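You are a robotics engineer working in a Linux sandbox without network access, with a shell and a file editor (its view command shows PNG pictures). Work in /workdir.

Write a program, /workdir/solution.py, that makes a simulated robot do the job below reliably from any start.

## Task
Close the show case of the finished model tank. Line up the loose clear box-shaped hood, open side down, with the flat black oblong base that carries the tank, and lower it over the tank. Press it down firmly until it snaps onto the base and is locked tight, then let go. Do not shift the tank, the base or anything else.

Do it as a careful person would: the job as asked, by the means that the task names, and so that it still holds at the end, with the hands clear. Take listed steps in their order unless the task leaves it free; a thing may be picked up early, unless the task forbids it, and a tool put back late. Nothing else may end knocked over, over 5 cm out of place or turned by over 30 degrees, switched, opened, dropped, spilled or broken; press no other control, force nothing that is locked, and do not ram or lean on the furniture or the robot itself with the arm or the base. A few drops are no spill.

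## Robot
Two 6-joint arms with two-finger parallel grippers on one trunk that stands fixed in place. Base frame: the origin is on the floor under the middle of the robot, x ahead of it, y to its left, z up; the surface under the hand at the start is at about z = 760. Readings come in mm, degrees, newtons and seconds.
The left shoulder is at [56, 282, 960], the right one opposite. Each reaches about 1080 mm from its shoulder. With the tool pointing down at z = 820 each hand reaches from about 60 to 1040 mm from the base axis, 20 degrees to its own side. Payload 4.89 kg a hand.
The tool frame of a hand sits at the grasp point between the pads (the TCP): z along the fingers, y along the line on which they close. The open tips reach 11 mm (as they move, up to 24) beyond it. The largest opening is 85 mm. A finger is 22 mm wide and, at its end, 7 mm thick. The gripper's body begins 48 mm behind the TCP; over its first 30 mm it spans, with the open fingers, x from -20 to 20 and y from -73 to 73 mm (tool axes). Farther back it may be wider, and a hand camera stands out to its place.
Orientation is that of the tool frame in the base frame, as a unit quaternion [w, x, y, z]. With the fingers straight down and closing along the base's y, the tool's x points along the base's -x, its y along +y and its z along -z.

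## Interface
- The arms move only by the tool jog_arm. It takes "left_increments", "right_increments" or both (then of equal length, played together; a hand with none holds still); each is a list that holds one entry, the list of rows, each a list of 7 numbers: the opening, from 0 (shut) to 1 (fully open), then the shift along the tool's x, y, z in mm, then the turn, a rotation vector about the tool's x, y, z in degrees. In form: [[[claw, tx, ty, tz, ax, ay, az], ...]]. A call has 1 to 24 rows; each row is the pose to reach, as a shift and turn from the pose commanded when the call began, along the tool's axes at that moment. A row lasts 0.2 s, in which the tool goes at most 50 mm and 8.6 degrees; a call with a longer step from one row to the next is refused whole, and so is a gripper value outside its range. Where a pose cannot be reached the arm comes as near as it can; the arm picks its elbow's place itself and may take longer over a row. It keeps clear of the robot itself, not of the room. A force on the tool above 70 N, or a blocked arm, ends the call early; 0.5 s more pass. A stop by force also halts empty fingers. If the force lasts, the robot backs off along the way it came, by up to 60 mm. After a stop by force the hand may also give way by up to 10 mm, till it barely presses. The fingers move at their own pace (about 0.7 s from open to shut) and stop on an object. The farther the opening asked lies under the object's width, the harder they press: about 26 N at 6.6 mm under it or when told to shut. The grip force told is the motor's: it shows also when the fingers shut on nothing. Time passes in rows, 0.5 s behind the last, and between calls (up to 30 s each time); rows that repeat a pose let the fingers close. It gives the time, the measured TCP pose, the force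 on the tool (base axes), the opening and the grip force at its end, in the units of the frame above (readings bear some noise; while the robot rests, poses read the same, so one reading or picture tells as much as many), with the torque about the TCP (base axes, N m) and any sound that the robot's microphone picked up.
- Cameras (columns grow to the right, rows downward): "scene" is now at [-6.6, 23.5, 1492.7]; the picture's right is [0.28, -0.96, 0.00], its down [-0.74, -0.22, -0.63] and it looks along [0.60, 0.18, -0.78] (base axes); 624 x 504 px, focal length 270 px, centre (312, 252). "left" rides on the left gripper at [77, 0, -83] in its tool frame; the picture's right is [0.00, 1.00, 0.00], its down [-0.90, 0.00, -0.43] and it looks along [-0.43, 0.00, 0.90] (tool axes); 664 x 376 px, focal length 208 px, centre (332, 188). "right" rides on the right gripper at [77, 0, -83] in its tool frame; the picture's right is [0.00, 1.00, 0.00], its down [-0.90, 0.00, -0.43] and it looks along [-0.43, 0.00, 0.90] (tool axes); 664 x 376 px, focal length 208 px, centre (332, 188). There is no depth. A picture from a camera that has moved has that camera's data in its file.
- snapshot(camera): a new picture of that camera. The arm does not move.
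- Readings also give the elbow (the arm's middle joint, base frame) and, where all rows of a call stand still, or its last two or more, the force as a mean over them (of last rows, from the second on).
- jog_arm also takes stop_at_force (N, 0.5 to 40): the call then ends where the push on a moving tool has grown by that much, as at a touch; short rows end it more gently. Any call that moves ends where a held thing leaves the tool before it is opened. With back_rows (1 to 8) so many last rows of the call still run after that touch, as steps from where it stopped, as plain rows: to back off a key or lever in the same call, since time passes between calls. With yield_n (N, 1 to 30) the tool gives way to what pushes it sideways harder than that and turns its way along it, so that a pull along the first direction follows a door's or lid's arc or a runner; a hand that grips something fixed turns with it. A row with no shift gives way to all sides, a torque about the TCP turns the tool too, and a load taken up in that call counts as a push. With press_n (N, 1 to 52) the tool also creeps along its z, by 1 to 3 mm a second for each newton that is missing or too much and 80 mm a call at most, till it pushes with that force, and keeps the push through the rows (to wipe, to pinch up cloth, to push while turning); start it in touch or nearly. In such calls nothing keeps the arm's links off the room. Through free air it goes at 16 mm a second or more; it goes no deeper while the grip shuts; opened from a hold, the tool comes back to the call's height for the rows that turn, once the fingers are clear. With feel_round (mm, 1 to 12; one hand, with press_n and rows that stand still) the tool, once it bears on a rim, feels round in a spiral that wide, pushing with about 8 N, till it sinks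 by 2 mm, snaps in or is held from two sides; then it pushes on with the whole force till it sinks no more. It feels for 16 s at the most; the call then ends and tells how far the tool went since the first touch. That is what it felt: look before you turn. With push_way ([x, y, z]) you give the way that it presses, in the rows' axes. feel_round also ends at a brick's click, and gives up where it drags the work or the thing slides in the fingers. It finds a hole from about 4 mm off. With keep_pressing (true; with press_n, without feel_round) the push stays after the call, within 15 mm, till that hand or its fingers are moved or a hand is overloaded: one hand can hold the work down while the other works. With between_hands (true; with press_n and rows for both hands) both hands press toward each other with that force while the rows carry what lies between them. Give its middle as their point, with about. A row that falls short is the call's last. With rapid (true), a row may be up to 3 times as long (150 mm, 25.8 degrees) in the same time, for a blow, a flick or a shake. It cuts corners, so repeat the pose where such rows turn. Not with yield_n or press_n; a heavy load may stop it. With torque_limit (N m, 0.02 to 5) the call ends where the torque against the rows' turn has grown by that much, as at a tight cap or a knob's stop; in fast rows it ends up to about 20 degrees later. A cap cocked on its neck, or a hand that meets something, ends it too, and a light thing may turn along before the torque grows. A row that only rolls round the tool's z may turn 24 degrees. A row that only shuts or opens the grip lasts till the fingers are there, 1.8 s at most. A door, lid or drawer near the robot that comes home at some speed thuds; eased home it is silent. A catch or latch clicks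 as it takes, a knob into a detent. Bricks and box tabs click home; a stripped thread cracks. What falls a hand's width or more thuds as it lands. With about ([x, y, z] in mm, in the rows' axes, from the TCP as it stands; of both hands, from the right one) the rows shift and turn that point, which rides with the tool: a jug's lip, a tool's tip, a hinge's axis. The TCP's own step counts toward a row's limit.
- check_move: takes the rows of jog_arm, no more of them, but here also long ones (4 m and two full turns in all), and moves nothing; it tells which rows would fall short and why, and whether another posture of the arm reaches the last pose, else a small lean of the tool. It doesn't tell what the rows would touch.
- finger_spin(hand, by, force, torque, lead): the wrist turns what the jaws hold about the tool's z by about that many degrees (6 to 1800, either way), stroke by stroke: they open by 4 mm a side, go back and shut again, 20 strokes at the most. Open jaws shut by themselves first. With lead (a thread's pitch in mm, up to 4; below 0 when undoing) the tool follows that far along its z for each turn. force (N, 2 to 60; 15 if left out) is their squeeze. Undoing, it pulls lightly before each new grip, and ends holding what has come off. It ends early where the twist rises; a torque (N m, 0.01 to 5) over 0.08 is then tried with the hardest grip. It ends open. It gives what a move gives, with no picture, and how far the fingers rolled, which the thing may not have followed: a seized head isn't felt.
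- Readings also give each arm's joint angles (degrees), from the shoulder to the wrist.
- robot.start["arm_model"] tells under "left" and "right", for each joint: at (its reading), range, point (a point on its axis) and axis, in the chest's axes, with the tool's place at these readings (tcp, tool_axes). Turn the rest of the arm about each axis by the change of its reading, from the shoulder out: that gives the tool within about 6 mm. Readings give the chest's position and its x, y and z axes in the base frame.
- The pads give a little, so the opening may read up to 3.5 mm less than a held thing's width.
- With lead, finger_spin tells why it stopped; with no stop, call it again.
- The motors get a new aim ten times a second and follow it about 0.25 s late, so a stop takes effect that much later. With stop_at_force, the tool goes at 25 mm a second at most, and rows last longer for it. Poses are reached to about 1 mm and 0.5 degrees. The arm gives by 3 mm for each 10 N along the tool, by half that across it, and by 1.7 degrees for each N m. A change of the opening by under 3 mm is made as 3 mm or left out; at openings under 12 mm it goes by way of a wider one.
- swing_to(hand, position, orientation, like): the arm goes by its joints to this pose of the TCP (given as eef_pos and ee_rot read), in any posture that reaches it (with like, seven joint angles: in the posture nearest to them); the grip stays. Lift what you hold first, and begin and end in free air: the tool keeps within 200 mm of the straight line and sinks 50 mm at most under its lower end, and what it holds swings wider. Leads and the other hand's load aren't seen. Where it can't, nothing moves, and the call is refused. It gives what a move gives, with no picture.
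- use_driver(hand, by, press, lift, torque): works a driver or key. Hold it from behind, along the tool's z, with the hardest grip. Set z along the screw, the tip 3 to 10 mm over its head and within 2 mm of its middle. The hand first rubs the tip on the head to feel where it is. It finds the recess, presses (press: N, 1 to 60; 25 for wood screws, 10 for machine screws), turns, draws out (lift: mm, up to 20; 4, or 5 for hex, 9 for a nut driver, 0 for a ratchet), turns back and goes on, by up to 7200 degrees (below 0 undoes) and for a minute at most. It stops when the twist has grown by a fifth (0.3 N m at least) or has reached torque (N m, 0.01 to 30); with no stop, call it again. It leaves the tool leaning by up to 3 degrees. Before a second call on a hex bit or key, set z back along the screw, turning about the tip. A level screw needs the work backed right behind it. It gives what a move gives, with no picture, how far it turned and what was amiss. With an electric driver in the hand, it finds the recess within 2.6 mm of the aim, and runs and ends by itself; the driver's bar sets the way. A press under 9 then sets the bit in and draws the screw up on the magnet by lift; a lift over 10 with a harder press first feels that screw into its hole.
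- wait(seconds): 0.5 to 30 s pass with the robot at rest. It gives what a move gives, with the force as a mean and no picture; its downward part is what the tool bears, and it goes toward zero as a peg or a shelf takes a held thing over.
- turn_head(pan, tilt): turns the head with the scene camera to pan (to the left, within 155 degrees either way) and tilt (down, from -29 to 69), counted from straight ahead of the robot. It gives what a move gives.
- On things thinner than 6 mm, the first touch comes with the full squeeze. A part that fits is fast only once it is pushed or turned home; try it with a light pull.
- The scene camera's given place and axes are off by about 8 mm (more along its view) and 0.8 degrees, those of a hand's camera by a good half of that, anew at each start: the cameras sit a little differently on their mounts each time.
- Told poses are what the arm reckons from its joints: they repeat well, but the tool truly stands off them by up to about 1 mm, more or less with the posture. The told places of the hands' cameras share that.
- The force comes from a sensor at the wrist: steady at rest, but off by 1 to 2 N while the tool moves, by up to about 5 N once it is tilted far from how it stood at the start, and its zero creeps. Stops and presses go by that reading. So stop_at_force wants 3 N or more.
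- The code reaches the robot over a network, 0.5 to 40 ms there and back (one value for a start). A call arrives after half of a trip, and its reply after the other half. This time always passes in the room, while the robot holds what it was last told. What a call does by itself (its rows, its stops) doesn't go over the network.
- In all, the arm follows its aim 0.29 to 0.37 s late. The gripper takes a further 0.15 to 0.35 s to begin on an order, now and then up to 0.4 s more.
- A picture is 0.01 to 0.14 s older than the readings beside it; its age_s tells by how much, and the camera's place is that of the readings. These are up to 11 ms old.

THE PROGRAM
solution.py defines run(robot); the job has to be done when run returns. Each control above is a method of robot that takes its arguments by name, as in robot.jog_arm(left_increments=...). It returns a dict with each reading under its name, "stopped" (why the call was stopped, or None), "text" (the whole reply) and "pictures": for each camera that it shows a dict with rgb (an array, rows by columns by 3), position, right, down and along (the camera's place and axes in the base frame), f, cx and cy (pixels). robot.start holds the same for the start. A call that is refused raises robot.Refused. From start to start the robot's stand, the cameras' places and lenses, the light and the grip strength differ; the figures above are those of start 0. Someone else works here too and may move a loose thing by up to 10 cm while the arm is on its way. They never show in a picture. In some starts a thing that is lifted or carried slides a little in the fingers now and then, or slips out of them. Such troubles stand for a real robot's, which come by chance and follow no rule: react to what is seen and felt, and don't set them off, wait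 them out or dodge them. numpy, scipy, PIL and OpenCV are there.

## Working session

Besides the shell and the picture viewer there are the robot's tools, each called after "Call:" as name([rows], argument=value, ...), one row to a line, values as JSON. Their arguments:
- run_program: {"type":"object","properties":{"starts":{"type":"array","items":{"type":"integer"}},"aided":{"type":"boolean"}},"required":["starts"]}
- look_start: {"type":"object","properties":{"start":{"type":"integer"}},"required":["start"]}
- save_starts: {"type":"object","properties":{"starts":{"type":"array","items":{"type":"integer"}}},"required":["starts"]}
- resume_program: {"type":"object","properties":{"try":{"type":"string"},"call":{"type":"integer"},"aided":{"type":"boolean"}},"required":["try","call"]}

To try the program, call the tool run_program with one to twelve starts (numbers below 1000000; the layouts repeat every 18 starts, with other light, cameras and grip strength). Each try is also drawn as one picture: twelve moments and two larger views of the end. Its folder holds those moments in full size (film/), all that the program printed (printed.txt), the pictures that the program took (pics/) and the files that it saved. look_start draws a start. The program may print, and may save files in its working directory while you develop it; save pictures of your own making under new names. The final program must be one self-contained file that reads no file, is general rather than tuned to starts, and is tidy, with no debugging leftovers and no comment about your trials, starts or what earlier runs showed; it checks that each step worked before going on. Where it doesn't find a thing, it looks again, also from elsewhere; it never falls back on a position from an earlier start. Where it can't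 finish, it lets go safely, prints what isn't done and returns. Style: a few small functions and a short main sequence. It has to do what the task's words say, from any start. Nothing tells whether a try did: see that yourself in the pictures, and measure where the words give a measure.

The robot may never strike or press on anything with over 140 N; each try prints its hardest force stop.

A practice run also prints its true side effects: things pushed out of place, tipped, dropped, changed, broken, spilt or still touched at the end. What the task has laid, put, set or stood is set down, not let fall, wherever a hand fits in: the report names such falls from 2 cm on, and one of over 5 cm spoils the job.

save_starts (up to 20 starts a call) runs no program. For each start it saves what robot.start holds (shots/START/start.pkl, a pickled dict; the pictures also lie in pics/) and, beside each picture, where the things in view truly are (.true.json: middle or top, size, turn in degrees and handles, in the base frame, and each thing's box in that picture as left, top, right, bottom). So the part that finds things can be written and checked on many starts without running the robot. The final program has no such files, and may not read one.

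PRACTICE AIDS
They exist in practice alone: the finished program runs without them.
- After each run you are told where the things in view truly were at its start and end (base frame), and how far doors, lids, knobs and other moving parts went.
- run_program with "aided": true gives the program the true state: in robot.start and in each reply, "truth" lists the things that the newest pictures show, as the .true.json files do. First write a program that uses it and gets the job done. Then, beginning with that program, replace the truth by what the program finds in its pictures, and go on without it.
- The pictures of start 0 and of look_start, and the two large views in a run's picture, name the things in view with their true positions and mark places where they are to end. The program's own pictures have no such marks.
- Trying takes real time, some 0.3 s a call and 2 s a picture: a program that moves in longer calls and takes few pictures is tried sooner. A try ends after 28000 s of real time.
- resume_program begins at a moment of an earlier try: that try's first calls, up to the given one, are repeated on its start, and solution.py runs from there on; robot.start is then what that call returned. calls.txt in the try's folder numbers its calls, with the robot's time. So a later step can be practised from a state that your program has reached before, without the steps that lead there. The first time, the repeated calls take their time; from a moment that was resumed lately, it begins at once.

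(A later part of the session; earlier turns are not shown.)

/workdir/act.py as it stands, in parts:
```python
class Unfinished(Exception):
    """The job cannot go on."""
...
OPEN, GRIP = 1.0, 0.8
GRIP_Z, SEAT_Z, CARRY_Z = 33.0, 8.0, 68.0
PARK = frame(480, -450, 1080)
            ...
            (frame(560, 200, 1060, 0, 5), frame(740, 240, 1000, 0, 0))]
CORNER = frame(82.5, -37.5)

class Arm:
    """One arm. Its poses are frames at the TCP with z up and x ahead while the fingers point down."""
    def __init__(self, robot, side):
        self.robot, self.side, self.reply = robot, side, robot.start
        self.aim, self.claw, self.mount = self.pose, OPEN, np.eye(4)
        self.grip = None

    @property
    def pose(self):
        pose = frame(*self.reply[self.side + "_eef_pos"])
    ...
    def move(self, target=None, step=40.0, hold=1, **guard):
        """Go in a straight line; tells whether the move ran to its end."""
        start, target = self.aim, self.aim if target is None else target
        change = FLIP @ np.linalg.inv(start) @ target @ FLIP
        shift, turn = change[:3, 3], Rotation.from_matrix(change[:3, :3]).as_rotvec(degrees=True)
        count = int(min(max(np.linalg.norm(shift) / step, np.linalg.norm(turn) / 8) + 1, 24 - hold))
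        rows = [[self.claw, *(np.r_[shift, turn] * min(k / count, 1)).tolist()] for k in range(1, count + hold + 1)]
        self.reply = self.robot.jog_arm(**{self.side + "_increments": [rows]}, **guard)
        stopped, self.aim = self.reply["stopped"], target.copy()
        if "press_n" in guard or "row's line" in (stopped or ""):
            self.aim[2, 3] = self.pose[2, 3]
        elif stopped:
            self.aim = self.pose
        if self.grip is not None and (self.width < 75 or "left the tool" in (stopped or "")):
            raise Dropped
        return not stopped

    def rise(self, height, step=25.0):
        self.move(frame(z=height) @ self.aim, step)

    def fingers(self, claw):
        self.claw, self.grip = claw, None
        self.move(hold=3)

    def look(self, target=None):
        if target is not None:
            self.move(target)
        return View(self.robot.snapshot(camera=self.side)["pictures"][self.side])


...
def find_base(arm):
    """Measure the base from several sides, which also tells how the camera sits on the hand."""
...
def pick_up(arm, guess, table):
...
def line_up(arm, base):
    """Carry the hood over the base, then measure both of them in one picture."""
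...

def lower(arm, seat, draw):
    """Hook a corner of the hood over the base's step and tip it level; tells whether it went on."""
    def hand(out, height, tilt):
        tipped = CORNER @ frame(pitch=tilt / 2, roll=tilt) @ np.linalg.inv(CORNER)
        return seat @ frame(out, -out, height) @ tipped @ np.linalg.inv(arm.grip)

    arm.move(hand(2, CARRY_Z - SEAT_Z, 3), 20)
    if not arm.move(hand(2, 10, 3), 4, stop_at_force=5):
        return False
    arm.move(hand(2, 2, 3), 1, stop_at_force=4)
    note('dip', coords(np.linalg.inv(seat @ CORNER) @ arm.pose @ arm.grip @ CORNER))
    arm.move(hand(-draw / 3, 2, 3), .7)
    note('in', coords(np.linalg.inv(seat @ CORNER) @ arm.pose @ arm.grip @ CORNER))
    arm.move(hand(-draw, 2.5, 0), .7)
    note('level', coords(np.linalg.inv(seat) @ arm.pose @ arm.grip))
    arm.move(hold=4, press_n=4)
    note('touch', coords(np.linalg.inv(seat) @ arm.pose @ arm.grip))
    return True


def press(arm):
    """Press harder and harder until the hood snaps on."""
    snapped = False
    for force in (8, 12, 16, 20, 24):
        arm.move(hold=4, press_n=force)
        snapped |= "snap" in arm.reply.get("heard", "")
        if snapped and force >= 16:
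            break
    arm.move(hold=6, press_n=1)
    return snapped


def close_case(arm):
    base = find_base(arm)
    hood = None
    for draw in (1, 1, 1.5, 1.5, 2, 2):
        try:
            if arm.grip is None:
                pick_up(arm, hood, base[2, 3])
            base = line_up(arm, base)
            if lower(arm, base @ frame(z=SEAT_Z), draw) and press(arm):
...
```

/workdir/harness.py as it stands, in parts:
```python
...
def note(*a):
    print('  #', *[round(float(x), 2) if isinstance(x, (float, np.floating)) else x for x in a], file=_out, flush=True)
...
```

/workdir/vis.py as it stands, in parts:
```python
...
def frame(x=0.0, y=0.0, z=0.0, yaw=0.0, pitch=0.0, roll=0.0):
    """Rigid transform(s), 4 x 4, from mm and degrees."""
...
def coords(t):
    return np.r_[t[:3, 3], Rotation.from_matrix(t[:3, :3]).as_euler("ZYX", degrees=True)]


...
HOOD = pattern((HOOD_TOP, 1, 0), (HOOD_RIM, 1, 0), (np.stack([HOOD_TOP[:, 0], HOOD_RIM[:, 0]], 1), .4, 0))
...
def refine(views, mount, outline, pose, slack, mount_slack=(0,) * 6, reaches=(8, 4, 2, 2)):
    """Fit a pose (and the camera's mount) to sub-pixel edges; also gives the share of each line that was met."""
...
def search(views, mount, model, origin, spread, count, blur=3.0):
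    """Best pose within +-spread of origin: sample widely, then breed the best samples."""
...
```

View /workdir/start0/pics/000_scene.png

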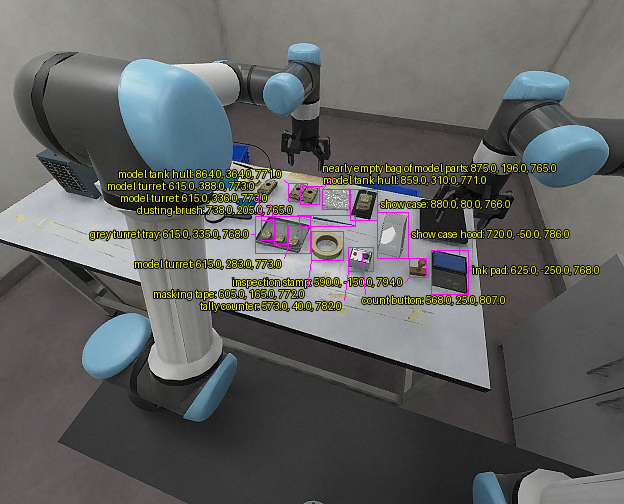

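```bash
cd /workdir && cp act.py act_v1.py && python - <<'E'
s=open('act.py').read()
s=s.replace("CORNER = frame(82.5, -37.5)","CORNER = frame(-82.5, 37.5)")
s=s.replace("        self.grip = None\n\n    @property\n    def pose","        self.grip, self.snapped = None, False\n\n    @property\n    def pose")
s=s.replace('''        stopped, self.aim = self.reply["stopped"], target.copy()
''','''        stopped, self.aim = self.reply["stopped"], target.copy()
        self.snapped |= "snap" in (self.reply.get("heard") or "")
''')
i=s.index("def lower(")
s=s[:i]+'''def lower(arm, seat, draw):
    """Hook a corner of the hood over the base's step, draw it in and tip it level; false if it met something."""
    def hand(inward, height, tilt):
        tipped = CORNER @ frame(pitch=-.4 * tilt, roll=-tilt) @ np.linalg.inv(CORNER)
        return seat @ frame(inward, -inward, height) @ tipped @ np.linalg.inv(arm.grip)

    arm.move(hand(-2, CARRY_Z - SEAT_Z, 2.5), 20)
    if not arm.move(hand(-2, 2, 2.5), 4, stop_at_force=4):
        return False
    arm.move(hand(draw, 2, 2.5))
    arm.move(hand(draw + .5, 2, 0))
    arm.move(hold=4, press_n=4)
    note('touch', coords(np.linalg.inv(seat) @ arm.pose @ arm.grip))
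    return True


def gap(views, mount, seat):
    """How far the higher end of the hood's rim stands above its seat."""
    rough, score = search(views, mount, HOOD, seat @ frame(z=2), [3, 1, 5, 0, 3, 0], 2000, 1.5)
    hood, _, met = refine(views, mount, hood_outline, rough, [3, .3, 3, 0, 3, 0], reaches=(4, 2, 2))
    note('gap', coords(np.linalg.inv(seat) @ rough), score, coords(np.linalg.inv(seat) @ hood), met)
    return (np.linalg.inv(seat) @ hood @ frame([-85, 85]))[:, 2, 3].max()


def press(arm, seat):
    """Press harder and harder until the hood snaps on."""
    for force in (8, 12, 16, 20, 24):
        arm.move(hold=4, press_n=force)
        if arm.snapped and force >= 20:
            break
    arm.move(hold=6, press_n=1)
    note('pressed gap', gap([arm.look()], arm.mount, seat))
    return arm.snapped


def close_case(arm):
    base = find_base(arm)
    hood = None
    for draw in (.8, .8, 1.2, 1.2, 1.7, 1.7):
        try:
            if arm.grip is None:
                pick_up(arm, hood, base[2, 3])
            base = line_up(arm, base)
            seat = base @ frame(z=SEAT_Z)
            if lower(arm, seat, draw) and press(arm, seat):
                arm.fingers(OPEN)
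                arm.rise(70)
                note('final gap', gap([arm.look()], arm.mount, seat))
                return
        except Dropped:
            hood, arm.grip = arm.pose, None
            note('dropped')
            arm.rise(60)
            arm.fingers(OPEN)
    raise Unfinished("the hood did not snap on")


def run(robot):
    arm = Arm(robot, "left")
    Arm(robot, "right").move(PARK)
    try:
        close_case(arm)
    except Unfinished as reason:
        print("Not done:", reason)
'''
open('act.py','w').write(s)
E
cat vis.py act.py harness.py > solution.py && python -c "import ast;ast.parse(open('solution.py').read())"
```

```text
(no output)
```

Call:
run_program(starts=[18,19,20,21,22,23,24,25,26])

```text
start 18: the program ran to its end; ended at 63 s after 44 calls; force stops 0; side effects: none; picture: runs/012_start18/film.png
truly, at the start (base frame, mm): show case middle [880.0, 80.0, 766.0], turned 90.0 degrees; model turret middle [615.0, 283.0, 773.0], turned 91.0 degrees; inspection stamp middle [590.0, -150.0, 794.0], turned 98.0 degrees; masking tape middle [605.0, 165.0, 772.0], turned 110.0 degrees; model turret middle [615.0, 336.0, 773.0], turned 92.0 degrees; zero button middle [568.0, 60.0, 807.0], slid to -0.0 (shut 0.0, open 4.0); grey turret tray middle [615.0, 335.0, 768.0], turned 90.0 degrees; count button middle [568.0, 25.0, 807.0], slid to -0.0 (shut 0.0, open 5.0); model turret middle [615.0, 388.0, 773.0], turned 92.0 degrees; dusting brush middle [738.0, 205.0, 765.0], turned 94.0 degrees; tally counter middle [573.0, 40.0, 782.0], turned 90.0 degrees; ink pad middle [625.0, -250.0, 768.0], turned 90.0 degrees; show case hood middle [720.0, -50.0, 786.0], turned 90.0 degrees; model tank hull middle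 [859.0, 310.0, 771.0], turned 88.0 degrees; model turret middle [895.0, 80.0, 796.0], turned 90.0 degrees; nearly empty bag of model parts middle [875.0, 196.0, 765.0]
truly, at the end (base frame, mm): show case middle [882.0, 78.0, 766.0], turned 90.0 degrees; show case hood middle [882.0, 78.0, 794.0], turned 90.0 degrees; model turret middle [897.0, 78.0, 796.0], turned 90.0 degrees; finished model tank middle [867.0, 78.0, 783.0], turned 90.0 degrees; nearly empty bag of model parts middle [875.0, 196.0, 765.0]; dusting brush middle [738.0, 205.0, 765.0], turned 94.0 degrees; model tank hull middle [859.0, 310.0, 771.0], turned 88.0 degrees; bench scale tare button middle [948.0, -166.0, 779.0], slid to -0.0 (shut 0.0, open 2.0); model tank hull middle [864.0, 364.0, 771.0], turned 87.0 degrees; masking tape middle [605.0, 165.0, 772.0], turned 110.0 degrees; zero button middle [568.0, 60.0, 807.0], slid to -0.0 (shut 0.0, open 4.0); bench scale middle [865.0, -225.0, 769.0], turned 93.0 degrees; tally counter middle [573.0, 40.0, 782.0], turned 90.0 degrees; count button middle [568.0, 25.0, 807.0], slid to -0.0 (shut 0.0, open 5.0); inspection stamp middle [590.0, -150.0, 794.0], turned 98.0 degrees; grey turret tray middle [615.0, 335.0, 768.0], turned 90.0 degrees
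truly, parts that move: zero button slides from 0 (shut) to 4 (open) mm: -0 at the start, -0 to -0 on the way, -0 at the end; count button slides from 0 (shut) to 5 (open) mm: -0 at the start, -0 to -0 on the way, -0 at the end; bench scale tare button slides from 0 (shut) to 2 (open) mm: -0 at the start, -0 to -0 on the way, -0 at the end

start 19: the program ran to its end; ended at 61 s after 44 calls; force stops 0; side effects: none; picture: runs/012_start19/film.png
truly, at the start (base frame, mm): show case middle [780.0, 80.0, 766.0], turned 90.0 degrees; inspection stamp middle [490.0, -150.0, 794.0], turned 98.0 degrees; ink pad middle [525.0, -250.0, 768.0], turned 90.0 degrees; show case hood middle [620.0, -50.0, 786.0], turned 90.0 degrees; count button middle [468.0, 25.0, 807.0], slid to -0.0 (shut 0.0, open 5.0); dusting brush middle [638.0, 205.0, 765.0], turned 94.0 degrees; masking tape middle [505.0, 165.0, 772.0], turned 110.0 degrees; zero button middle [468.0, 60.0, 807.0], slid to -0.0 (shut 0.0, open 4.0); tally counter middle [473.0, 40.0, 782.0], turned 90.0 degrees; model turret middle [515.0, 283.0, 773.0], turned 91.0 degrees; model turret middle [795.0, 80.0, 796.0], turned 90.0 degrees; model tank hull middle [759.0, 310.0, 771.0], turned 88.0 degrees; nearly empty bag of model parts middle [775.0, 196.0, 765.0]; model turret middle [515.0, 336.0, 773.0], turned 92.0 degrees; grey turret tray middle [515.0, 335.0, 768.0], turned 90.0 degrees; finished model tank middle [765.0, 80.0, 783.0], turned 90.0 degrees
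truly, at the end (base frame, mm): show case middle [781.0, 79.0, 766.0], turned 90.0 degrees; show case hood middle [781.0, 79.0, 794.0], turned 90.0 degrees; model turret middle [796.0, 79.0, 796.0], turned 90.0 degrees; finished model tank middle [766.0, 79.0, 783.0], turned 90.0 degrees; nearly empty bag of model parts middle [775.0, 196.0, 765.0]; dusting brush middle [638.0, 205.0, 765.0], turned 94.0 degrees; model tank hull middle [759.0, 310.0, 771.0], turned 88.0 degrees; bench scale tare button middle [848.0, -166.0, 779.0], slid to -0.0 (shut 0.0, open 2.0); model tank hull middle [764.0, 364.0, 771.0], turned 87.0 degrees; masking tape middle [505.0, 165.0, 772.0], turned 110.0 degrees; bench scale middle [765.0, -225.0, 769.0], turned 93.0 degrees; zero button middle [468.0, 60.0, 807.0], slid to -0.0 (shut 0.0, open 4.0); tally counter middle [473.0, 40.0, 782.0], turned 90.0 degrees; count button middle [468.0, 25.0, 807.0], slid to -0.0 (shut 0.0, open 5.0); model turret middle [515.0, 283.0, 773.0], turned 91.0 degrees; ink pad middle [525.0, -250.0, 768.0], turned 90.0 degrees
truly, parts that move: count button slides from 0 (shut) to 5 (open) mm: -0 at the start, -0 to -0 on the way, -0 at the end; zero button slides from 0 (shut) to 4 (open) mm: -0 at the start, -0 to -0 on the way, -0 at the end; bench scale tare button slides from 0 (shut) to 2 (open) mm: -0 at the start, -0 to -0 on the way, -0 at the end

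start 20: the program ran to its end; ended at 62 s after 44 calls; force stops 0; side effects: none; picture: runs/012_start20/film.png
truly, at the start (base frame, mm): show case middle [780.0, 130.0, 766.0], turned 90.0 degrees; model turret middle [515.0, 333.0, 773.0], turned 91.0 degrees; model turret middle [515.0, 386.0, 773.0], turned 92.0 degrees; grey turret tray middle [515.0, 385.0, 768.0], turned 90.0 degrees; masking tape middle [505.0, 215.0, 772.0], turned 110.0 degrees; dusting brush middle [638.0, 255.0, 765.0], turned 94.0 degrees; model turret middle [515.0, 438.0, 773.0], turned 92.0 degrees; ink pad middle [525.0, -200.0, 768.0], turned 90.0 degrees; zero button middle [468.0, 110.0, 807.0], slid to -0.0 (shut 0.0, open 4.0); inspection stamp middle [490.0, -100.0, 794.0], turned 98.0 degrees; bench scale middle [765.0, -175.0, 769.0], turned 93.0 degrees; count button middle [468.0, 75.0, 807.0], slid to -0.0 (shut 0.0, open 5.0); show case hood middle [620.0, 0.0, 786.0], turned 90.0 degrees; tally counter middle [473.0, 90.0, 782.0], turned 90.0 degrees; model tank hull middle [759.0, 360.0, 771.0], turned 88.0 degrees; model tank hull middle [764.0, 414.0, 771.0], turned 87.0 degrees
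truly, at the end (base frame, mm): show case middle [781.0, 129.0, 766.0], turned 90.0 degrees; show case hood middle [781.0, 129.0, 794.0], turned 90.0 degrees; model turret middle [796.0, 129.0, 796.0], turned 90.0 degrees; finished model tank middle [766.0, 129.0, 783.0], turned 90.0 degrees; nearly empty bag of model parts middle [775.0, 246.0, 765.0]; dusting brush middle [638.0, 255.0, 765.0], turned 94.0 degrees; model tank hull middle [759.0, 360.0, 771.0], turned 88.0 degrees; bench scale tare button middle [848.0, -116.0, 779.0], slid to -0.0 (shut 0.0, open 2.0); model tank hull middle [764.0, 414.0, 771.0], turned 87.0 degrees; masking tape middle [505.0, 215.0, 772.0], turned 110.0 degrees; bench scale middle [765.0, -175.0, 769.0], turned 93.0 degrees; tally counter middle [473.0, 90.0, 782.0], turned 90.0 degrees; count button middle [468.0, 75.0, 807.0], slid to -0.0 (shut 0.0, open 5.0); model turret middle [515.0, 333.0, 773.0], turned 91.0 degrees; inspection stamp middle [490.0, -100.0, 794.0], turned 98.0 degrees; grey turret tray middle [515.0, 385.0, 768.0], turned 90.0 degrees
truly, parts that move: zero button slides from 0 (shut) to 4 (open) mm: -0 at the start, -0 to -0 on the way, -0 at the end; count button slides from 0 (shut) to 5 (open) mm: -0 at the start, -0 to -0 on the way, -0 at the end; bench scale tare button slides from 0 (shut) to 2 (open) mm: -0 at the start, -0 to -0 on the way, -0 at the end

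start 21: the program ran to its end; ended at 62 s after 44 calls; force stops 0; side effects: none; picture: runs/012_start21/film.png
truly, at the start (base frame, mm): show case middle [830.0, 80.0, 766.0], turned 90.0 degrees; ink pad middle [575.0, -250.0, 768.0], turned 90.0 degrees; inspection stamp middle [540.0, -150.0, 794.0], turned 98.0 degrees; model turret middle [565.0, 283.0, 773.0], turned 91.0 degrees; model turret middle [565.0, 336.0, 773.0], turned 92.0 degrees; show case hood middle [670.0, -50.0, 786.0], turned 90.0 degrees; model turret middle [565.0, 388.0, 773.0], turned 92.0 degrees; masking tape middle [555.0, 165.0, 772.0], turned 110.0 degrees; grey turret tray middle [565.0, 335.0, 768.0], turned 90.0 degrees; zero button middle [518.0, 60.0, 807.0], slid to -0.0 (shut 0.0, open 4.0); count button middle [518.0, 25.0, 807.0], slid to -0.0 (shut 0.0, open 5.0); bench scale middle [815.0, -225.0, 769.0], turned 93.0 degrees; dusting brush middle [688.0, 205.0, 765.0], turned 94.0 degrees; tally counter middle [523.0, 40.0, 782.0], turned 90.0 degrees
truly, at the end (base frame, mm): show case middle [831.0, 78.0, 766.0], turned 90.0 degrees; show case hood middle [831.0, 78.0, 794.0], turned 90.0 degrees; model turret middle [846.0, 78.0, 796.0], turned 90.0 degrees; finished model tank middle [816.0, 78.0, 783.0], turned 90.0 degrees; nearly empty bag of model parts middle [825.0, 196.0, 765.0]; dusting brush middle [688.0, 205.0, 765.0], turned 94.0 degrees; model tank hull middle [809.0, 310.0, 771.0], turned 88.0 degrees; bench scale tare button middle [898.0, -166.0, 779.0], slid to -0.0 (shut 0.0, open 2.0); model tank hull middle [814.0, 364.0, 771.0], turned 87.0 degrees; masking tape middle [555.0, 165.0, 772.0], turned 110.0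 degrees; bench scale middle [815.0, -225.0, 769.0], turned 93.0 degrees; zero button middle [518.0, 60.0, 807.0], slid to -0.0 (shut 0.0, open 4.0); tally counter middle [523.0, 40.0, 782.0], turned 90.0 degrees; count button middle [518.0, 25.0, 807.0], slid to -0.0 (shut 0.0, open 5.0); model turret middle [565.0, 283.0, 773.0], turned 91.0 degrees; inspection stamp middle [540.0, -150.0, 794.0], turned 98.0 degrees
truly, parts that move: zero button slides from 0 (shut) to 4 (open) mm: -0 at the start, -0 to -0 on the way, -0 at the end; count button slides from 0 (shut) to 5 (open) mm: -0 at the start, -0 to -0 on the way, -0 at the end; bench scale tare button slides from 0 (shut) to 2 (open) mm: -0 at the start, -0 to -0 on the way, -0 at the end

start 22: the program ran to its end; ended at 66 s after 44 calls; force stops 0; side effects: none; picture: runs/012_start22/film.png
truly, at the start (base frame, mm): show case middle [880.0, 80.0, 766.0], turned 90.0 degrees; model turret middle [615.0, 283.0, 773.0], turned 91.0 degrees; model turret middle [615.0, 336.0, 773.0], turned 92.0 degrees; grey turret tray middle [615.0, 335.0, 768.0], turned 90.0 degrees; model turret middle [615.0, 388.0, 773.0], turned 92.0 degrees; dusting brush middle [738.0, 205.0, 765.0], turned 94.0 degrees; masking tape middle [605.0, 165.0, 772.0], turned 110.0 degrees; inspection stamp middle [590.0, -150.0, 794.0], turned 98.0 degrees; model tank hull middle [859.0, 310.0, 771.0], turned 88.0 degrees; model tank hull middle [864.0, 364.0, 771.0], turned 87.0 degrees; zero button middle [568.0, 60.0, 807.0], slid to -0.0 (shut 0.0, open 4.0); ink pad middle [625.0, -250.0, 768.0], turned 90.0 degrees; nearly empty bag of model parts middle [875.0, 196.0, 765.0]; count button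 middle [568.0, 25.0, 807.0], slid to -0.0 (shut 0.0, open 5.0); tally counter middle [573.0, 40.0, 782.0], turned 90.0 degrees; foil offcut middle [742.0, 548.0, 760.0], its own corners [[770.0, 509.0, 760.0], [761.0, 593.0, 760.0], [717.0, 589.0, 760.0], [715.0, 503.0, 760.0]], 100% lying open
truly, at the end (base frame, mm): show case middle [882.0, 78.0, 766.0], turned 90.0 degrees; show case hood middle [882.0, 78.0, 794.0], turned 90.0 degrees; model turret middle [897.0, 78.0, 796.0], turned 90.0 degrees; finished model tank middle [867.0, 78.0, 783.0], turned 90.0 degrees; nearly empty bag of model parts middle [875.0, 196.0, 765.0]; dusting brush middle [738.0, 205.0, 765.0], turned 94.0 degrees; model tank hull middle [859.0, 310.0, 771.0], turned 88.0 degrees; bench scale tare button middle [948.0, -166.0, 779.0], slid to -0.0 (shut 0.0, open 2.0); model tank hull middle [864.0, 364.0, 771.0], turned 87.0 degrees; masking tape middle [605.0, 165.0, 772.0], turned 110.0 degrees; zero button middle [568.0, 60.0, 807.0], slid to -0.0 (shut 0.0, open 4.0); bench scale middle [865.0, -225.0, 769.0], turned 93.0 degrees; count button middle [568.0, 25.0, 807.0], slid to -0.0 (shut 0.0, open 5.0); tally counter middle [573.0, 40.0, 782.0], turned 90.0 degrees; inspection stamp middle [590.0, -150.0, 794.0], turned 98.0 degrees; grey turret tray middle [615.0, 335.0, 768.0], turned 90.0 degrees
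truly, parts that move: zero button slides from 0 (shut) to 4 (open) mm: -0 at the start, -0 to -0 on the way, -0 at the end; count button slides from 0 (shut) to 5 (open) mm: -0 at the start, -0 to -0 on the way, -0 at the end; bench scale tare button slides from 0 (shut) to 2 (open) mm: -0 at the start, -0 to -0 on the way, -0 at the end

start 23: the program ran to its end; ended at 63 s after 44 calls; force stops 0; side effects: none; picture: runs/012_start23/film.png
truly, at the start (base frame, mm): show case middle [780.0, 80.0, 766.0], turned 90.0 degrees; masking tape middle [505.0, 165.0, 772.0], turned 110.0 degrees; model turret middle [515.0, 283.0, 773.0], turned 91.0 degrees; zero button middle [468.0, 60.0, 807.0], slid to -0.0 (shut 0.0, open 4.0); model turret middle [515.0, 336.0, 773.0], turned 92.0 degrees; inspection stamp middle [490.0, -150.0, 794.0], turned 98.0 degrees; dusting brush middle [638.0, 205.0, 765.0], turned 94.0 degrees; grey turret tray middle [515.0, 335.0, 768.0], turned 90.0 degrees; count button middle [468.0, 25.0, 807.0], slid to -0.0 (shut 0.0, open 5.0); ink pad middle [525.0, -250.0, 768.0], turned 90.0 degrees; tally counter middle [473.0, 40.0, 782.0], turned 90.0 degrees; model turret middle [515.0, 388.0, 773.0], turned 92.0 degrees; show case hood middle [620.0, -50.0, 786.0], turned 90.0 degrees; model tank hull middle [759.0, 310.0, 771.0], turned 88.0 degrees; model turret middle [795.0, 80.0, 796.0], turned 90.0 degrees; nearly empty bag of model parts middle [775.0, 196.0, 765.0]
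truly, at the end (base frame, mm): show case middle [781.0, 79.0, 766.0], turned 90.0 degrees; show case hood middle [781.0, 79.0, 794.0], turned 90.0 degrees; model turret middle [796.0, 79.0, 796.0], turned 90.0 degrees; finished model tank middle [766.0, 79.0, 783.0], turned 90.0 degrees; nearly empty bag of model parts middle [775.0, 196.0, 765.0]; dusting brush middle [638.0, 205.0, 765.0], turned 94.0 degrees; model tank hull middle [759.0, 310.0, 771.0], turned 88.0 degrees; bench scale tare button middle [848.0, -166.0, 779.0], slid to -0.0 (shut 0.0, open 2.0); model tank hull middle [764.0, 364.0, 771.0], turned 87.0 degrees; masking tape middle [505.0, 165.0, 772.0], turned 110.0 degrees; zero button middle [468.0, 60.0, 807.0], slid to -0.0 (shut 0.0, open 4.0); bench scale middle [765.0, -225.0, 769.0], turned 93.0 degrees; tally counter middle [473.0, 40.0, 782.0], turned 90.0 degrees; count button middle [468.0, 25.0, 807.0], slid to -0.0 (shut 0.0, open 5.0); model turret middle [515.0, 283.0, 773.0], turned 91.0 degrees; ink pad middle [525.0, -250.0, 768.0], turned 90.0 degrees
truly, parts that move: zero button slides from 0 (shut) to 4 (open) mm: -0 at the start, -0 to -0 on the way, -0 at the end; count button slides from 0 (shut) to 5 (open) mm: -0 at the start, -0 to -0 on the way, -0 at the end; bench scale tare button slides from 0 (shut) to 2 (open) mm: -0 at the start, -0 to -0 on the way, -0 at the end

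start 24: the program ran to its end; ended at 65 s after 44 calls; force stops 0; side effects: none; picture: runs/012_start24/film.png
truly, at the start (base frame, mm): show case middle [780.0, 130.0, 766.0], turned 90.0 degrees; inspection stamp middle [490.0, -100.0, 794.0], turned 98.0 degrees; show case hood middle [620.0, 0.0, 786.0], turned 90.0 degrees; ink pad middle [525.0, -200.0, 768.0], turned 90.0 degrees; count button middle [468.0, 75.0, 807.0], slid to -0.0 (shut 0.0, open 5.0); masking tape middle [505.0, 215.0, 772.0], turned 110.0 degrees; model turret middle [515.0, 333.0, 773.0], turned 91.0 degrees; dusting brush middle [638.0, 255.0, 765.0], turned 94.0 degrees; model turret middle [515.0, 386.0, 773.0], turned 92.0 degrees; zero button middle [468.0, 110.0, 807.0], slid to -0.0 (shut 0.0, open 4.0); grey turret tray middle [515.0, 385.0, 768.0], turned 90.0 degrees; tally counter middle [473.0, 90.0, 782.0], turned 90.0 degrees; bench scale middle [765.0, -175.0, 769.0], turned 93.0 degrees; model turret middle [515.0, 438.0, 773.0], turned 92.0 degrees; model tank hull middle [759.0, 360.0, 771.0], turned 88.0 degrees; model turret middle [795.0, 130.0, 796.0], turned 90.0 degrees
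truly, at the end (base frame, mm): show case middle [781.0, 129.0, 766.0], turned 90.0 degrees; show case hood middle [781.0, 129.0, 794.0], turned 90.0 degrees; model turret middle [796.0, 129.0, 796.0], turned 90.0 degrees; finished model tank middle [766.0, 129.0, 783.0], turned 90.0 degrees; nearly empty bag of model parts middle [775.0, 246.0, 765.0]; dusting brush middle [638.0, 255.0, 765.0], turned 94.0 degrees; model tank hull middle [759.0, 360.0, 771.0], turned 88.0 degrees; bench scale tare button middle [848.0, -116.0, 779.0], slid to -0.0 (shut 0.0, open 2.0); model tank hull middle [764.0, 414.0, 771.0], turned 87.0 degrees; masking tape middle [505.0, 215.0, 772.0], turned 110.0 degrees; count button middle [468.0, 75.0, 807.0], slid to -0.0 (shut 0.0, open 5.0); bench scale middle [765.0, -175.0, 769.0], turned 93.0 degrees; tally counter middle [473.0, 90.0, 782.0], turned 90.0 degrees; model turret middle [515.0, 333.0, 773.0], turned 91.0 degrees; inspection stamp middle [490.0, -100.0, 794.0], turned 98.0 degrees; grey turret tray middle [515.0, 385.0, 768.0], turned 90.0 degrees
truly, parts that move: count button slides from 0 (shut) to 5 (open) mm: -0 at the start, -0 to -0 on the way, -0 at the end; zero button slides from 0 (shut) to 4 (open) mm: -0 at the start, -0 to -0 on the way, -0 at the end; bench scale tare button slides from 0 (shut) to 2 (open) mm: -0 at the start, -0 to -0 on the way, -0 at the end

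start 25: the program ran to its end; ended at 65 s after 44 calls; force stops 0; side effects: none; picture: runs/012_start25/film.png
truly, at the start (base frame, mm): show case middle [830.0, 80.0, 766.0], turned 90.0 degrees; model turret middle [565.0, 284.0, 773.0], turned 91.0 degrees; model turret middle [565.0, 336.0, 773.0], turned 92.0 degrees; grey turret tray middle [565.0, 335.0, 768.0], turned 90.0 degrees; ink pad middle [575.0, -250.0, 768.0], turned 90.0 degrees; bench scale middle [815.0, -225.0, 769.0], turned 93.0 degrees; model turret middle [565.0, 388.0, 773.0], turned 92.0 degrees; masking tape middle [555.0, 165.0, 772.0], turned 110.0 degrees; dusting brush middle [688.0, 205.0, 765.0], turned 94.0 degrees; inspection stamp middle [540.0, -150.0, 794.0], turned 98.0 degrees; zero button middle [518.0, 60.0, 807.0], slid to -0.0 (shut 0.0, open 4.0); show case hood middle [670.0, -50.0, 786.0], turned 90.0 degrees; bench scale tare button middle [898.0, -165.0, 779.0], slid to -0.0 (shut 0.0, open 2.0); count button middle [518.0, 25.0, 807.0], slid to -0.0 (shut 0.0, open 5.0); tally counter middle [522.0, 40.0, 782.0], turned 90.0 degrees; model tank hull middle [809.0, 310.0, 771.0], turned 88.0 degrees
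truly, at the end (base frame, mm): show case middle [831.0, 79.0, 766.0], turned 90.0 degrees; show case hood middle [831.0, 79.0, 794.0], turned 90.0 degrees; model turret middle [846.0, 79.0, 796.0], turned 90.0 degrees; finished model tank middle [816.0, 79.0, 783.0], turned 90.0 degrees; nearly empty bag of model parts middle [825.0, 196.0, 765.0]; dusting brush middle [688.0, 205.0, 765.0], turned 94.0 degrees; model tank hull middle [809.0, 310.0, 771.0], turned 88.0 degrees; bench scale tare button middle [898.0, -165.0, 779.0], slid to -0.0 (shut 0.0, open 2.0); model tank hull middle [814.0, 364.0, 771.0], turned 87.0 degrees; masking tape middle [555.0, 165.0, 772.0], turned 110.0 degrees; bench scale middle [815.0, -225.0, 769.0], turned 93.0 degrees; zero button middle [518.0, 60.0, 807.0], slid to -0.0 (shut 0.0, open 4.0); tally counter middle [522.0, 40.0, 782.0], turned 90.0 degrees; count button middle [518.0, 25.0, 807.0], slid to -0.0 (shut 0.0, open 5.0); model turret middle [565.0, 284.0, 773.0], turned 91.0 degrees; inspection stamp middle [540.0, -150.0, 794.0], turned 98.0 degrees
truly, parts that move: zero button slides from 0 (shut) to 4 (open) mm: -0 at the start, -0 to -0 on the way, -0 at the end; bench scale tare button slides from 0 (shut) to 2 (open) mm: -0 at the start, -0 to -0 on the way, -0 at the end; count button slides from 0 (shut) to 5 (open) mm: -0 at the start, -0 to -0 on the way, -0 at the end

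start 26: the program ran to its end; ended at 63 s after 44 calls; force stops 0; side effects: none; picture: runs/012_start26/film.png
truly, at the start (base frame, mm): show case middle [880.0, 80.0, 766.0], turned 90.0 degrees; model turret middle [615.0, 283.0, 773.0], turned 91.0 degrees; model turret middle [615.0, 336.0, 773.0], turned 92.0 degrees; grey turret tray middle [615.0, 335.0, 768.0], turned 90.0 degrees; model turret middle [615.0, 388.0, 773.0], turned 92.0 degrees; inspection stamp middle [590.0, -150.0, 794.0], turned 98.0 degrees; ink pad middle [625.0, -250.0, 768.0], turned 90.0 degrees; masking tape middle [605.0, 165.0, 772.0], turned 110.0 degrees; dusting brush middle [738.0, 205.0, 765.0], turned 94.0 degrees; zero button middle [568.0, 60.0, 807.0], slid to -0.0 (shut 0.0, open 4.0); show case hood middle [720.0, -50.0, 786.0], turned 90.0 degrees; count button middle [568.0, 25.0, 807.0], slid to -0.0 (shut 0.0, open 5.0); tally counter middle [573.0, 40.0, 782.0], turned 90.0 degrees; model tank hull middle [859.0, 310.0, 771.0], turned 88.0 degrees; model tank hull middle [864.0, 364.0, 771.0], turned 87.0 degrees; bench scale middle [865.0, -225.0, 769.0], turned 93.0 degrees
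truly, at the end (base frame, mm): show case middle [881.0, 79.0, 766.0], turned 90.0 degrees; show case hood middle [881.0, 79.0, 794.0], turned 90.0 degrees; model turret middle [897.0, 79.0, 796.0], turned 90.0 degrees; finished model tank middle [866.0, 79.0, 783.0], turned 90.0 degrees; nearly empty bag of model parts middle [875.0, 196.0, 765.0]; dusting brush middle [738.0, 205.0, 765.0], turned 94.0 degrees; model tank hull middle [859.0, 310.0, 771.0], turned 88.0 degrees; bench scale tare button middle [948.0, -166.0, 779.0], slid to -0.0 (shut 0.0, open 2.0); model tank hull middle [864.0, 364.0, 771.0], turned 87.0 degrees; masking tape middle [605.0, 165.0, 772.0], turned 110.0 degrees; zero button middle [568.0, 60.0, 807.0], slid to -0.0 (shut 0.0, open 4.0); bench scale middle [865.0, -225.0, 769.0], turned 93.0 degrees; tally counter middle [573.0, 40.0, 782.0], turned 90.0 degrees; count button middle [568.0, 25.0, 807.0], slid to -0.0 (shut 0.0, open 5.0); inspection stamp middle [590.0, -150.0, 794.0], turned 98.0 degrees; grey turret tray middle [615.0, 335.0, 768.0], turned 90.0 degrees
truly, parts that move: zero button slides from 0 (shut) to 4 (open) mm: -0 at the start, -0 to -0 on the way, -0 at the end; count button slides from 0 (shut) to 5 (open) mm: -0 at the start, -0 to -0 on the way, -0 at the end; bench scale tare button slides from 0 (shut) to 2 (open) mm: -0 at the start, -0 to -0 on the way, -0 at the end
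```

```bash
cd /workdir && for d in runs/012_*; do echo == $d; grep -E "in hand|touch|gap|dropped|snap" $d/out.txt | cut -c1-190; done; sed -n '/touch/,$p' runs/012_start18/out.txt | cut -c1-150
```

```text
== runs/012_start18
  # in hand [  0.96   0.84 -32.09  -0.08  -0.28  -0.39] 0.58 [0.23 0.45 0.84 0.69 0.53 0.44] world [719.53 -48.93 761.81   0.04  -0.05  -0.16]
  # in hand [  0.57   0.8  -38.38   0.04   0.41  -0.14] 0.68 [0.51 0.54 0.92 0.84 0.62 0.88] world [860.12  81.05 823.73   0.15   0.18   0.09]
  # touch [ 1.38 -1.09  1.76  0.08 -0.05 -0.02]
38 56.0 [881.3, 77.6, 808.4] F [-2.4, 1.2, 15.4] 78.8 38.1 press_n=16  snap
  # gap [ 1.6  -1.   -1.08 -0.   -1.23  0.  ] 0.71 [ 1.5  -1.56  0.54  0.   -0.2  -0.  ] [0.36 0.45 0.   0.   0.75 0.  ]
  # pressed gap 0.84
  # gap [ 1.68 -1.   -2.87 -0.   -1.33 -0.  ] 0.81 [ 1.39 -1.87  0.5  -0.   -0.05 -0.  ] [0.19 0.13 0.   0.   0.84 0.  ]
  # final gap 0.58
== runs/012_start19
  # in hand [ -0.48   0.41 -31.9    0.18   0.2   -0.16] 0.61 [0.24 0.34 0.84 0.71 0.93 0.57] world [619.39 -48.89 758.2   -0.16   0.08  -0.16]
  # in hand [ -0.68   0.26 -32.01   0.14   0.22   0.05] 0.7 [0.58 0.53 0.86 0.84 0.53 0.97] world [758.18  81.4  824.99  -0.21   0.1   -0.06]
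  # touch [ 0.97 -0.82  1.72 -0.12 -0.01  0.05]
38 54.1 [781.2, 79.4, 798.2] F [-1.9, 0.9, 14.0] 79.2 31.8 press_n=16  snap
  # gap [ 2.28 -1.    0.09 -0.   -0.76 -0.  ] 0.66 [ 1.42 -1.28  0.39 -0.   -0.08  0.  ] [0.47 0.47 0.   0.04 0.57 0.  ]
  # pressed gap 0.51
  # gap [ 1.72 -1.   -1.48 -0.   -1.58  0.  ] 0.83 [ 1.25 -1.46  0.89 -0.   -0.02  0.  ] [0.39 0.17 0.   0.   0.53 0.  ]
  # final gap 0.93
== runs/012_start20
  # in hand [  0.66   0.24 -32.83   0.11  -0.27   0.04] 0.6 [0.21 0.51 0.99 0.84 0.53 0.97] world [619.69  -0.42 761.97   0.11  -0.15  -0.07]
  # in hand [  0.41  -0.2  -32.77   0.05  -0.14   0.02] 0.7 [0.6  0.66 0.86 0.79 0.53 0.97] world [760.64 130.07 828.93   0.05  -0.37   0.13]
  # touch [ 1.73 -1.12  1.82  0.03 -0.14  0.02]
38 54.5 [781.0, 128.3, 803.0] F [-3.0, 1.5, 14.4] 78.8 42.5 press_n=16  snap
  # gap [ 1.93 -0.63  0.41  0.   -1.34  0.  ] 0.7 [ 1.53 -0.85  0.63 -0.   -0.15  0.  ] [0.39 0.69 0.   0.   0.57 0.  ]
  # pressed gap 0.85
  # gap [ 1.41 -0.98 -1.63  0.   -1.56  0.  ] 0.84 [ 1.54 -1.27  0.1   0.   -0.27  0.  ] [0.39 0.66 0.   0.   0.79 0.  ]
  # final gap 0.5
== runs/012_start21
  # in hand [ -0.44  -1.2  -32.55   0.14  -0.2   -0.22] 0.59 [0.19 0.54 0.94 0.92 0.93 0.62] world [670.56 -51.8  758.75   0.26  -0.2   -0.22]
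  # in hand [ -0.04  -0.74 -36.54   0.08  -0.22  -0.13] 0.69 [0.51 0.75 0.92 0.92 0.57 0.97] world [810.06  78.39 822.56   0.2   -0.22  -0.25]
  # touch [ 0.88 -1.71  1.86  0.03 -0.1   0.1 ]
38 54.8 [832.3, 78.1, 803.7] F [-3.0, 1.7, 13.9] 78.9 27.5 press_n=16  snap
  # gap [ 1.05 -1.   -0.58 -0.   -1.47  0.  ] 0.66 [ 0.82 -1.37  0.35 -0.   -0.18  0.  ] [0.38 0.71 0.   0.   0.57 0.  ]
  # pressed gap 0.61
  # gap [ 1.09 -1.   -2.31 -0.   -1.31  0.  ] 0.82 [ 1.   -1.43 -0.02 -0.   -0.33  0.  ] [0.36 0.41 0.   0.   0.57 0.  ]
  # final gap 0.48
== runs/012_start22
  # in hand [ -0.78  -0.91 -31.57  -0.09   0.53  -0.18] 0.57 [0.21 0.49 0.96 0.79 0.62 0.57] world [718.52 -51.31 758.62   0.48   0.19  -0.18]
  # in hand [ -0.51  -0.52 -49.18   0.54   0.01   0.13] 0.74 [0.54 0.73 0.99 0.99 0.49 0.97] world [857.79  79.08 807.82   1.12  -0.22   0.12]
  # touch [ 1.76 -1.57  2.23  0.03 -0.1  -0.1 ]
38 58.3 [880.9, 78.2, 815.9] F [-2.5, 1.1, 15.6] 78.8 25.9 press_n=16  snap
  # gap [ 1.92 -1.   -0.17 -0.   -0.79  0.  ] 0.74 [ 1.56 -1.65  1.12 -0.    0.14  0.  ] [0.47 0.64 0.06 0.   0.49 0.  ]
  # pressed gap 1.33
  # gap [ 1.88 -1.   -1.93 -0.   -1.36  0.  ] 0.81 [ 1.79 -1.72  0.94 -0.   -0.08  0.  ] [0.34 0.24 0.   0.   0.71 0.  ]
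  # final gap 1.06
== runs/012_start23
  # in hand [  1.    -0.09 -32.73   0.03  -0.08   0.  ] 0.71 [0.23 0.49 0.99 0.99 0.49 0.97] world [618.74 -50.46 761.17  -0.2    0.03  -0.11]
  # in hand [  1.01  -0.54 -32.78   0.04   0.    -0.02] 0.73 [0.56 0.64 0.86 0.84 0.57 0.97] world [759.34  79.45 828.72  -0.19   0.12  -0.02]
  # touch [ 0.93 -0.71  1.63 -0.1   0.12 -0.02]
38 55.8 [779.8, 78.9, 802.1] F [-3.3, 1.1, 14.4] 78.8 25.4 press_n=16  snap
  # gap [ 1.39 -1.    0.2  -0.   -1.09 -0.  ] 0.71 [ 1.33 -1.14  0.46 -0.   -0.16 -0.  ] [0.45 0.66 0.04 0.   0.66 0.  ]
  # pressed gap 0.69
  # gap [ 1.59 -1.   -1.57 -0.   -1.62 -0.  ] 0.88 [ 1.2  -1.28  0.33 -0.   -0.1  -0.  ] [0.39 0.54 0.   0.04 0.88 0.  ]
  # final gap 0.48
== runs/012_start24
  # in hand [  0.21   1.07 -31.98   0.06   0.17   0.02] 0.57 [0.21 0.45 0.99 0.73 0.62 0.31] world [619.04   1.71 763.22   0.06  -0.06  -0.1 ]
  # in hand [  1.19   1.13 -59.76   0.05  -0.99   0.63] 0.75 [0.51 0.45 0.88 0.82 0.35 0.  ] world [759.61 132.01 803.14   0.05  -1.1    0.51]
  # touch [ 1.28 -0.9   1.08  0.01  0.05  0.05]
38 57.2 [780.1, 129.0, 830.8] F [-0.1, 0.9, 13.7] 78.8 19.1 press_n=16  snap
  # gap [ 1.08 -1.   -1.85 -0.   -0.91  0.  ] 0.83 [ 0.86 -1.82  0.16 -0.   -0.06  0.  ] [0.45 0.51 0.02 0.   0.53 0.  ]
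  # pressed gap 0.25
  # gap [ 1.61 -0.99 -2.22 -0.   -1.81 -0.  ] 0.8 [ 4.31 -0.64  0.13  0.   -3.71 -0.  ] [0.06 0.13 0.04 0.   0.62 0.  ]
  # final gap 5.63
== runs/012_start25
  # in hand [ -0.25   1.12 -31.38   0.13   0.06  -0.48] 0.62 [0.19 0.43 0.99 0.99 0.97 0.79] world [670.41 -47.25 760.83   0.36  -0.06  -0.25]
  # in hand [ -0.24   1.39 -31.09   0.12   0.03  -0.36] 0.68 [0.54 0.54 0.88 0.86 0.53 0.97] world [809.36  83.45 828.31   0.35   0.03  -0.25]
  # touch [ 1.12 -0.76  2.1   0.1  -0.2  -0.25]
39 58.8 [832.1, 78.9, 800.4] F [-0.5, 1.4, 18.7] 78.8 35.3 press_n=20  snap
  # gap [ 0.8  -1.    0.58  0.   -1.23 -0.  ] 0.64 [ 0.4  -0.99  0.59  0.   -0.01 -0.  ] [0.43 0.6  0.   0.   0.71 0.  ]
  # pressed gap 0.6
  # gap [ 0.98 -1.   -1.3  -0.   -1.42  0.  ] 0.84 [ 0.71 -1.26  0.15 -0.   -0.42  0.  ] [0.43 0.68 0.17 0.02 0.53 0.  ]
  # final gap 0.78
== runs/012_start26
  # in hand [  0.32  -0.77 -32.55  -0.01  -0.17   0.19] 0.65 [0.21 0.45 0.99 0.97 0.53 0.66] world [718.55 -52.3  760.46   0.1   -0.06  -0.04]
  # in hand [  0.26  -0.83 -35.47  -0.02   0.11   0.01] 0.72 [0.54 0.71 0.88 0.84 0.62 0.97] world [858.88  78.1  825.23   0.1   -0.24  -0.11]
  # touch [ 1.39 -1.07  4.23  0.04  0.11 -0.22]
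38 55.8 [880.0, 78.4, 803.8] F [-3.2, 2.8, 14.1] 78.8 37.7 press_n=16  snap
  # gap [ 1.75 -1.    0.61  0.   -1.27 -0.  ] 0.72 [ 1.48 -1.15  1.09  0.   -0.07 -0.  ] [0.43 0.53 0.   0.   0.62 0.  ]
  # pressed gap 1.19
  # gap [ 1.52 -0.94 -1.22  0.   -1.27  0.  ] 0.86 [ 1.59 -1.17  0.51 -0.   -0.19 -0.  ] [0.36 0.36 0.   0.   0.93 0.  ]
  # final gap 0.8
  # touch [ 1.38 -1.09  1.76  0.08 -0.05 -0.02]
36 52.8 [880.6, 77.7, 809.3] F [-1.6, 0.6, 8.3] 78.8 37.9 press_n=8  
37 54.4 [880.8, 77.6, 809.2] F [-2.1, 0.7, 11.6] 78.8 38.2 press_n=12  
38 56.0 [881.3, 77.6, 808.4] F [-2.4, 1.2, 15.4] 78.8 38.1 press_n=16  snap
39 57.6 [881.3, 77.4, 808.4] F [0.0, 1.5, 20.0] 78.8 39.0 press_n=20  
40 59.6 [880.1, 77.4, 808.4] F [0.3, 0.0, -1.0] 78.8 38.1 press_n=1  
41 pic 13
  # gap [ 1.6  -1.   -1.08 -0.   -1.23  0.  ] 0.71 [ 1.5  -1.56  0.54  0.   -0.2  -0.  ] [0.36 0.45 0.   0.   0.75 0.  ]
  # pressed gap 0.84
42 61.7 [880.1, 77.3, 808.6] F [0.2, 0.1, 0.1] 85.2 0.1  
43 63.1 [880.3, 77.3, 878.7] F [0.0, -0.2, 0.1] 85.2 0.0  
44 pic 14
  # gap [ 1.68 -1.   -2.87 -0.   -1.33 -0.  ] 0.81 [ 1.39 -1.87  0.5  -0.   -0.05 -0.  ] [0.19 0.13 0.   0.   0.84 0.  ]
  # final gap 0.58
```

View /workdir/runs/012_start18/film.png

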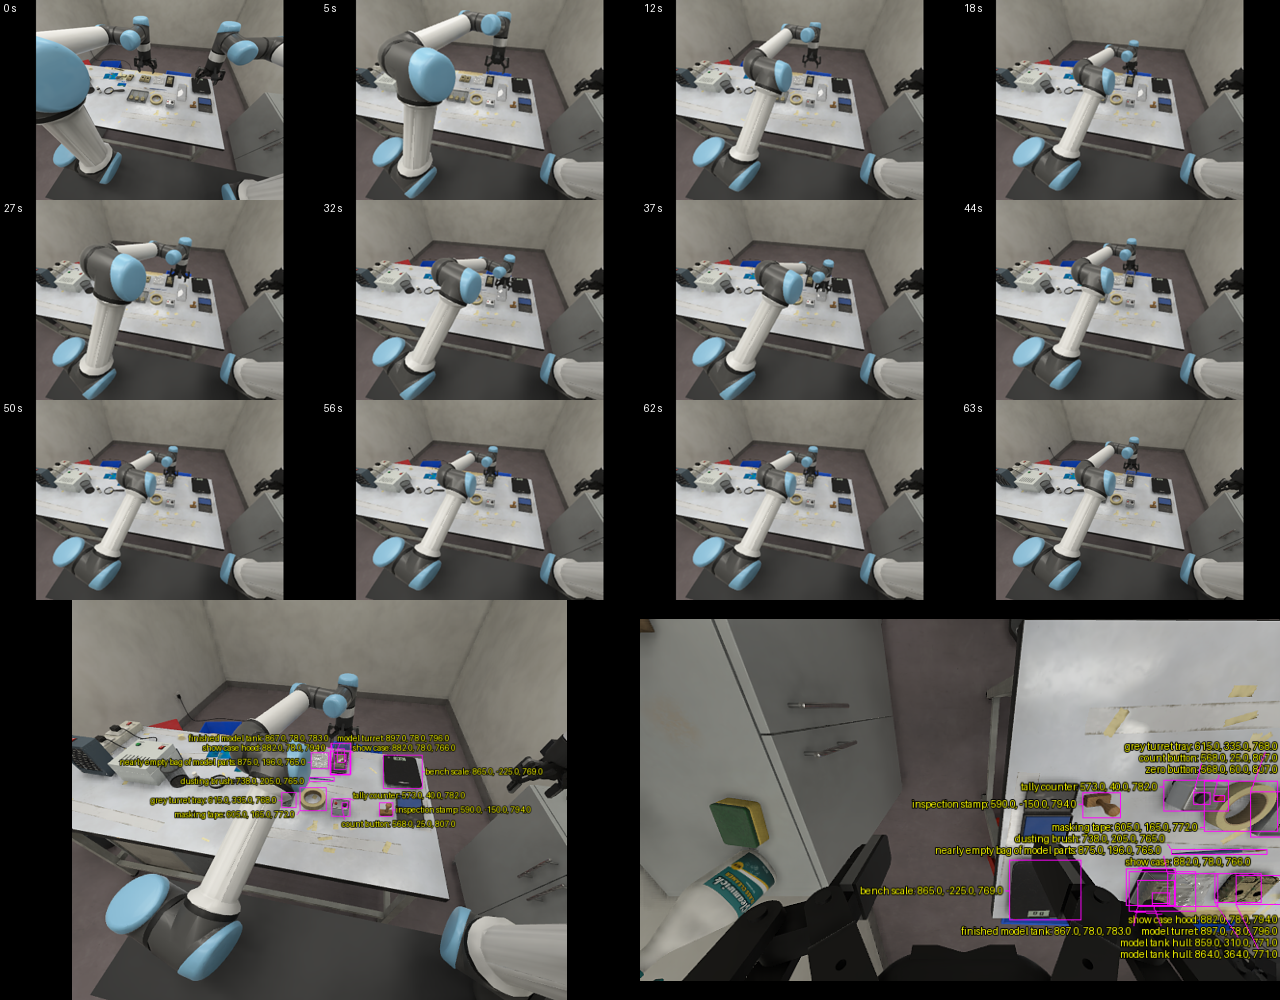

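```bash
cd /workdir && ls -d runs/*start8; for d in runs/006_start8 runs/007_start8; do echo == $d; ls $d; grep -n -E "hood|left the tool|thud|in hand|dropped" $d/out.txt | cut -c1-200 | head -20; done; sed -n '/# close/,/touch/p' runs/012_start24/out.txt | cut -c1-160; cat view.py
```

```text
runs/004_start8
runs/006_start8
runs/007_start8
runs/008_start8
== runs/006_start8
calls.txt
film
film.png
log.pkl
pics
printed.txt
solution.py
== runs/007_start8
calls.txt
film
film.png
log.pkl
pics
printed.txt
solution.py
  # close [618.55   1.23 762.21   0.18   0.     0.  ] 0.74
24 31.4 [618.1, 0.9, 832.4] F [-0.1, 0.7, 0.0] 85.3 0.0  
25 34.9 [618.7, 0.7, 795.0] F [0.2, 0.3, 0.2] 85.3 0.1 stop_at_force=5  
26 36.7 [618.7, 0.7, 795.2] F [-0.5, 0.0, 0.7] 78.8 20.1  
27 pic 11
  # in hand [  0.21   1.07 -31.98   0.06   0.17   0.02] 0.57 [0.21 0.45 0.99 0.73 0.62 0.31] world [619.04   1.71 763.22   0.06  -0.06  -0.1 ]
28 39.2 [618.2, 0.9, 862.7] F [-0.1, 0.0, -1.1] 78.8 19.6  
29 41.7 [758.3, 131.0, 862.9] F [-0.2, -0.1, -0.6] 78.8 19.7  
30 pic 12
  # in hand [  1.19   1.13 -59.76   0.05  -0.99   0.63] 0.75 [0.51 0.45 0.88 0.82 0.35 0.  ] world [759.61 132.01 803.14   0.05  -1.1    0.51]
  # base again [778.63 130.83 763.04   0.05   0.     0.  ] 0.9 [0.94 0.99 0.73 0.9 ]
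31 44.4 [775.7, 135.3, 894.0] F [0.0, 0.1, -1.1] 78.8 20.1  
32 48.3 [775.4, 135.3, 836.1] F [0.0, 0.2, -0.2] 78.8 19.9 stop_at_force=4  
33 49.4 [778.0, 132.5, 835.6] F [0.2, 0.5, -0.5] 78.8 19.4  
34 50.5 [780.2, 129.2, 833.6] F [0.3, 0.9, -0.3] 78.8 19.0  
35 52.2 [779.8, 129.4, 831.9] F [0.0, 0.6, 2.7] 78.8 19.6 press_n=4  
  # touch [ 1.28 -0.9   1.08  0.01  0.05  0.05]
import sys,glob
from PIL import Image
def sheet(files,out,cols=3,s=1.0):
    ims=[Image.open(f) if isinstance(f,str) else Image.fromarray(f) for f in files]
    w=int(max(i.width for i in ims)*s);h=int(max(i.height for i in ims)*s)
    W=Image.new('RGB',(w*cols,h*((len(ims)+cols-1)//cols)))
    for i,im in enumerate(ims): W.paste(im.resize((int(im.width*s),int(im.height*s)),Image.LANCZOS),((i%cols)*w,(i//cols)*h))
    W.save(out)
if __name__=='__main__':
    fs=sorted(f for f in glob.glob(sys.argv[1]+'/pics/*.png') if '/000_' not in f)
    if len(sys.argv)>2: fs=[fs[int(i)] for i in sys.argv[2].split(',')]
    print([f.split('/')[-1] for f in fs]); sheet(fs,'pics/v.png')grep: runs/006_start8/out.txt: No such file or directory
grep: runs/007_start8/out.txt: No such file or directory
```

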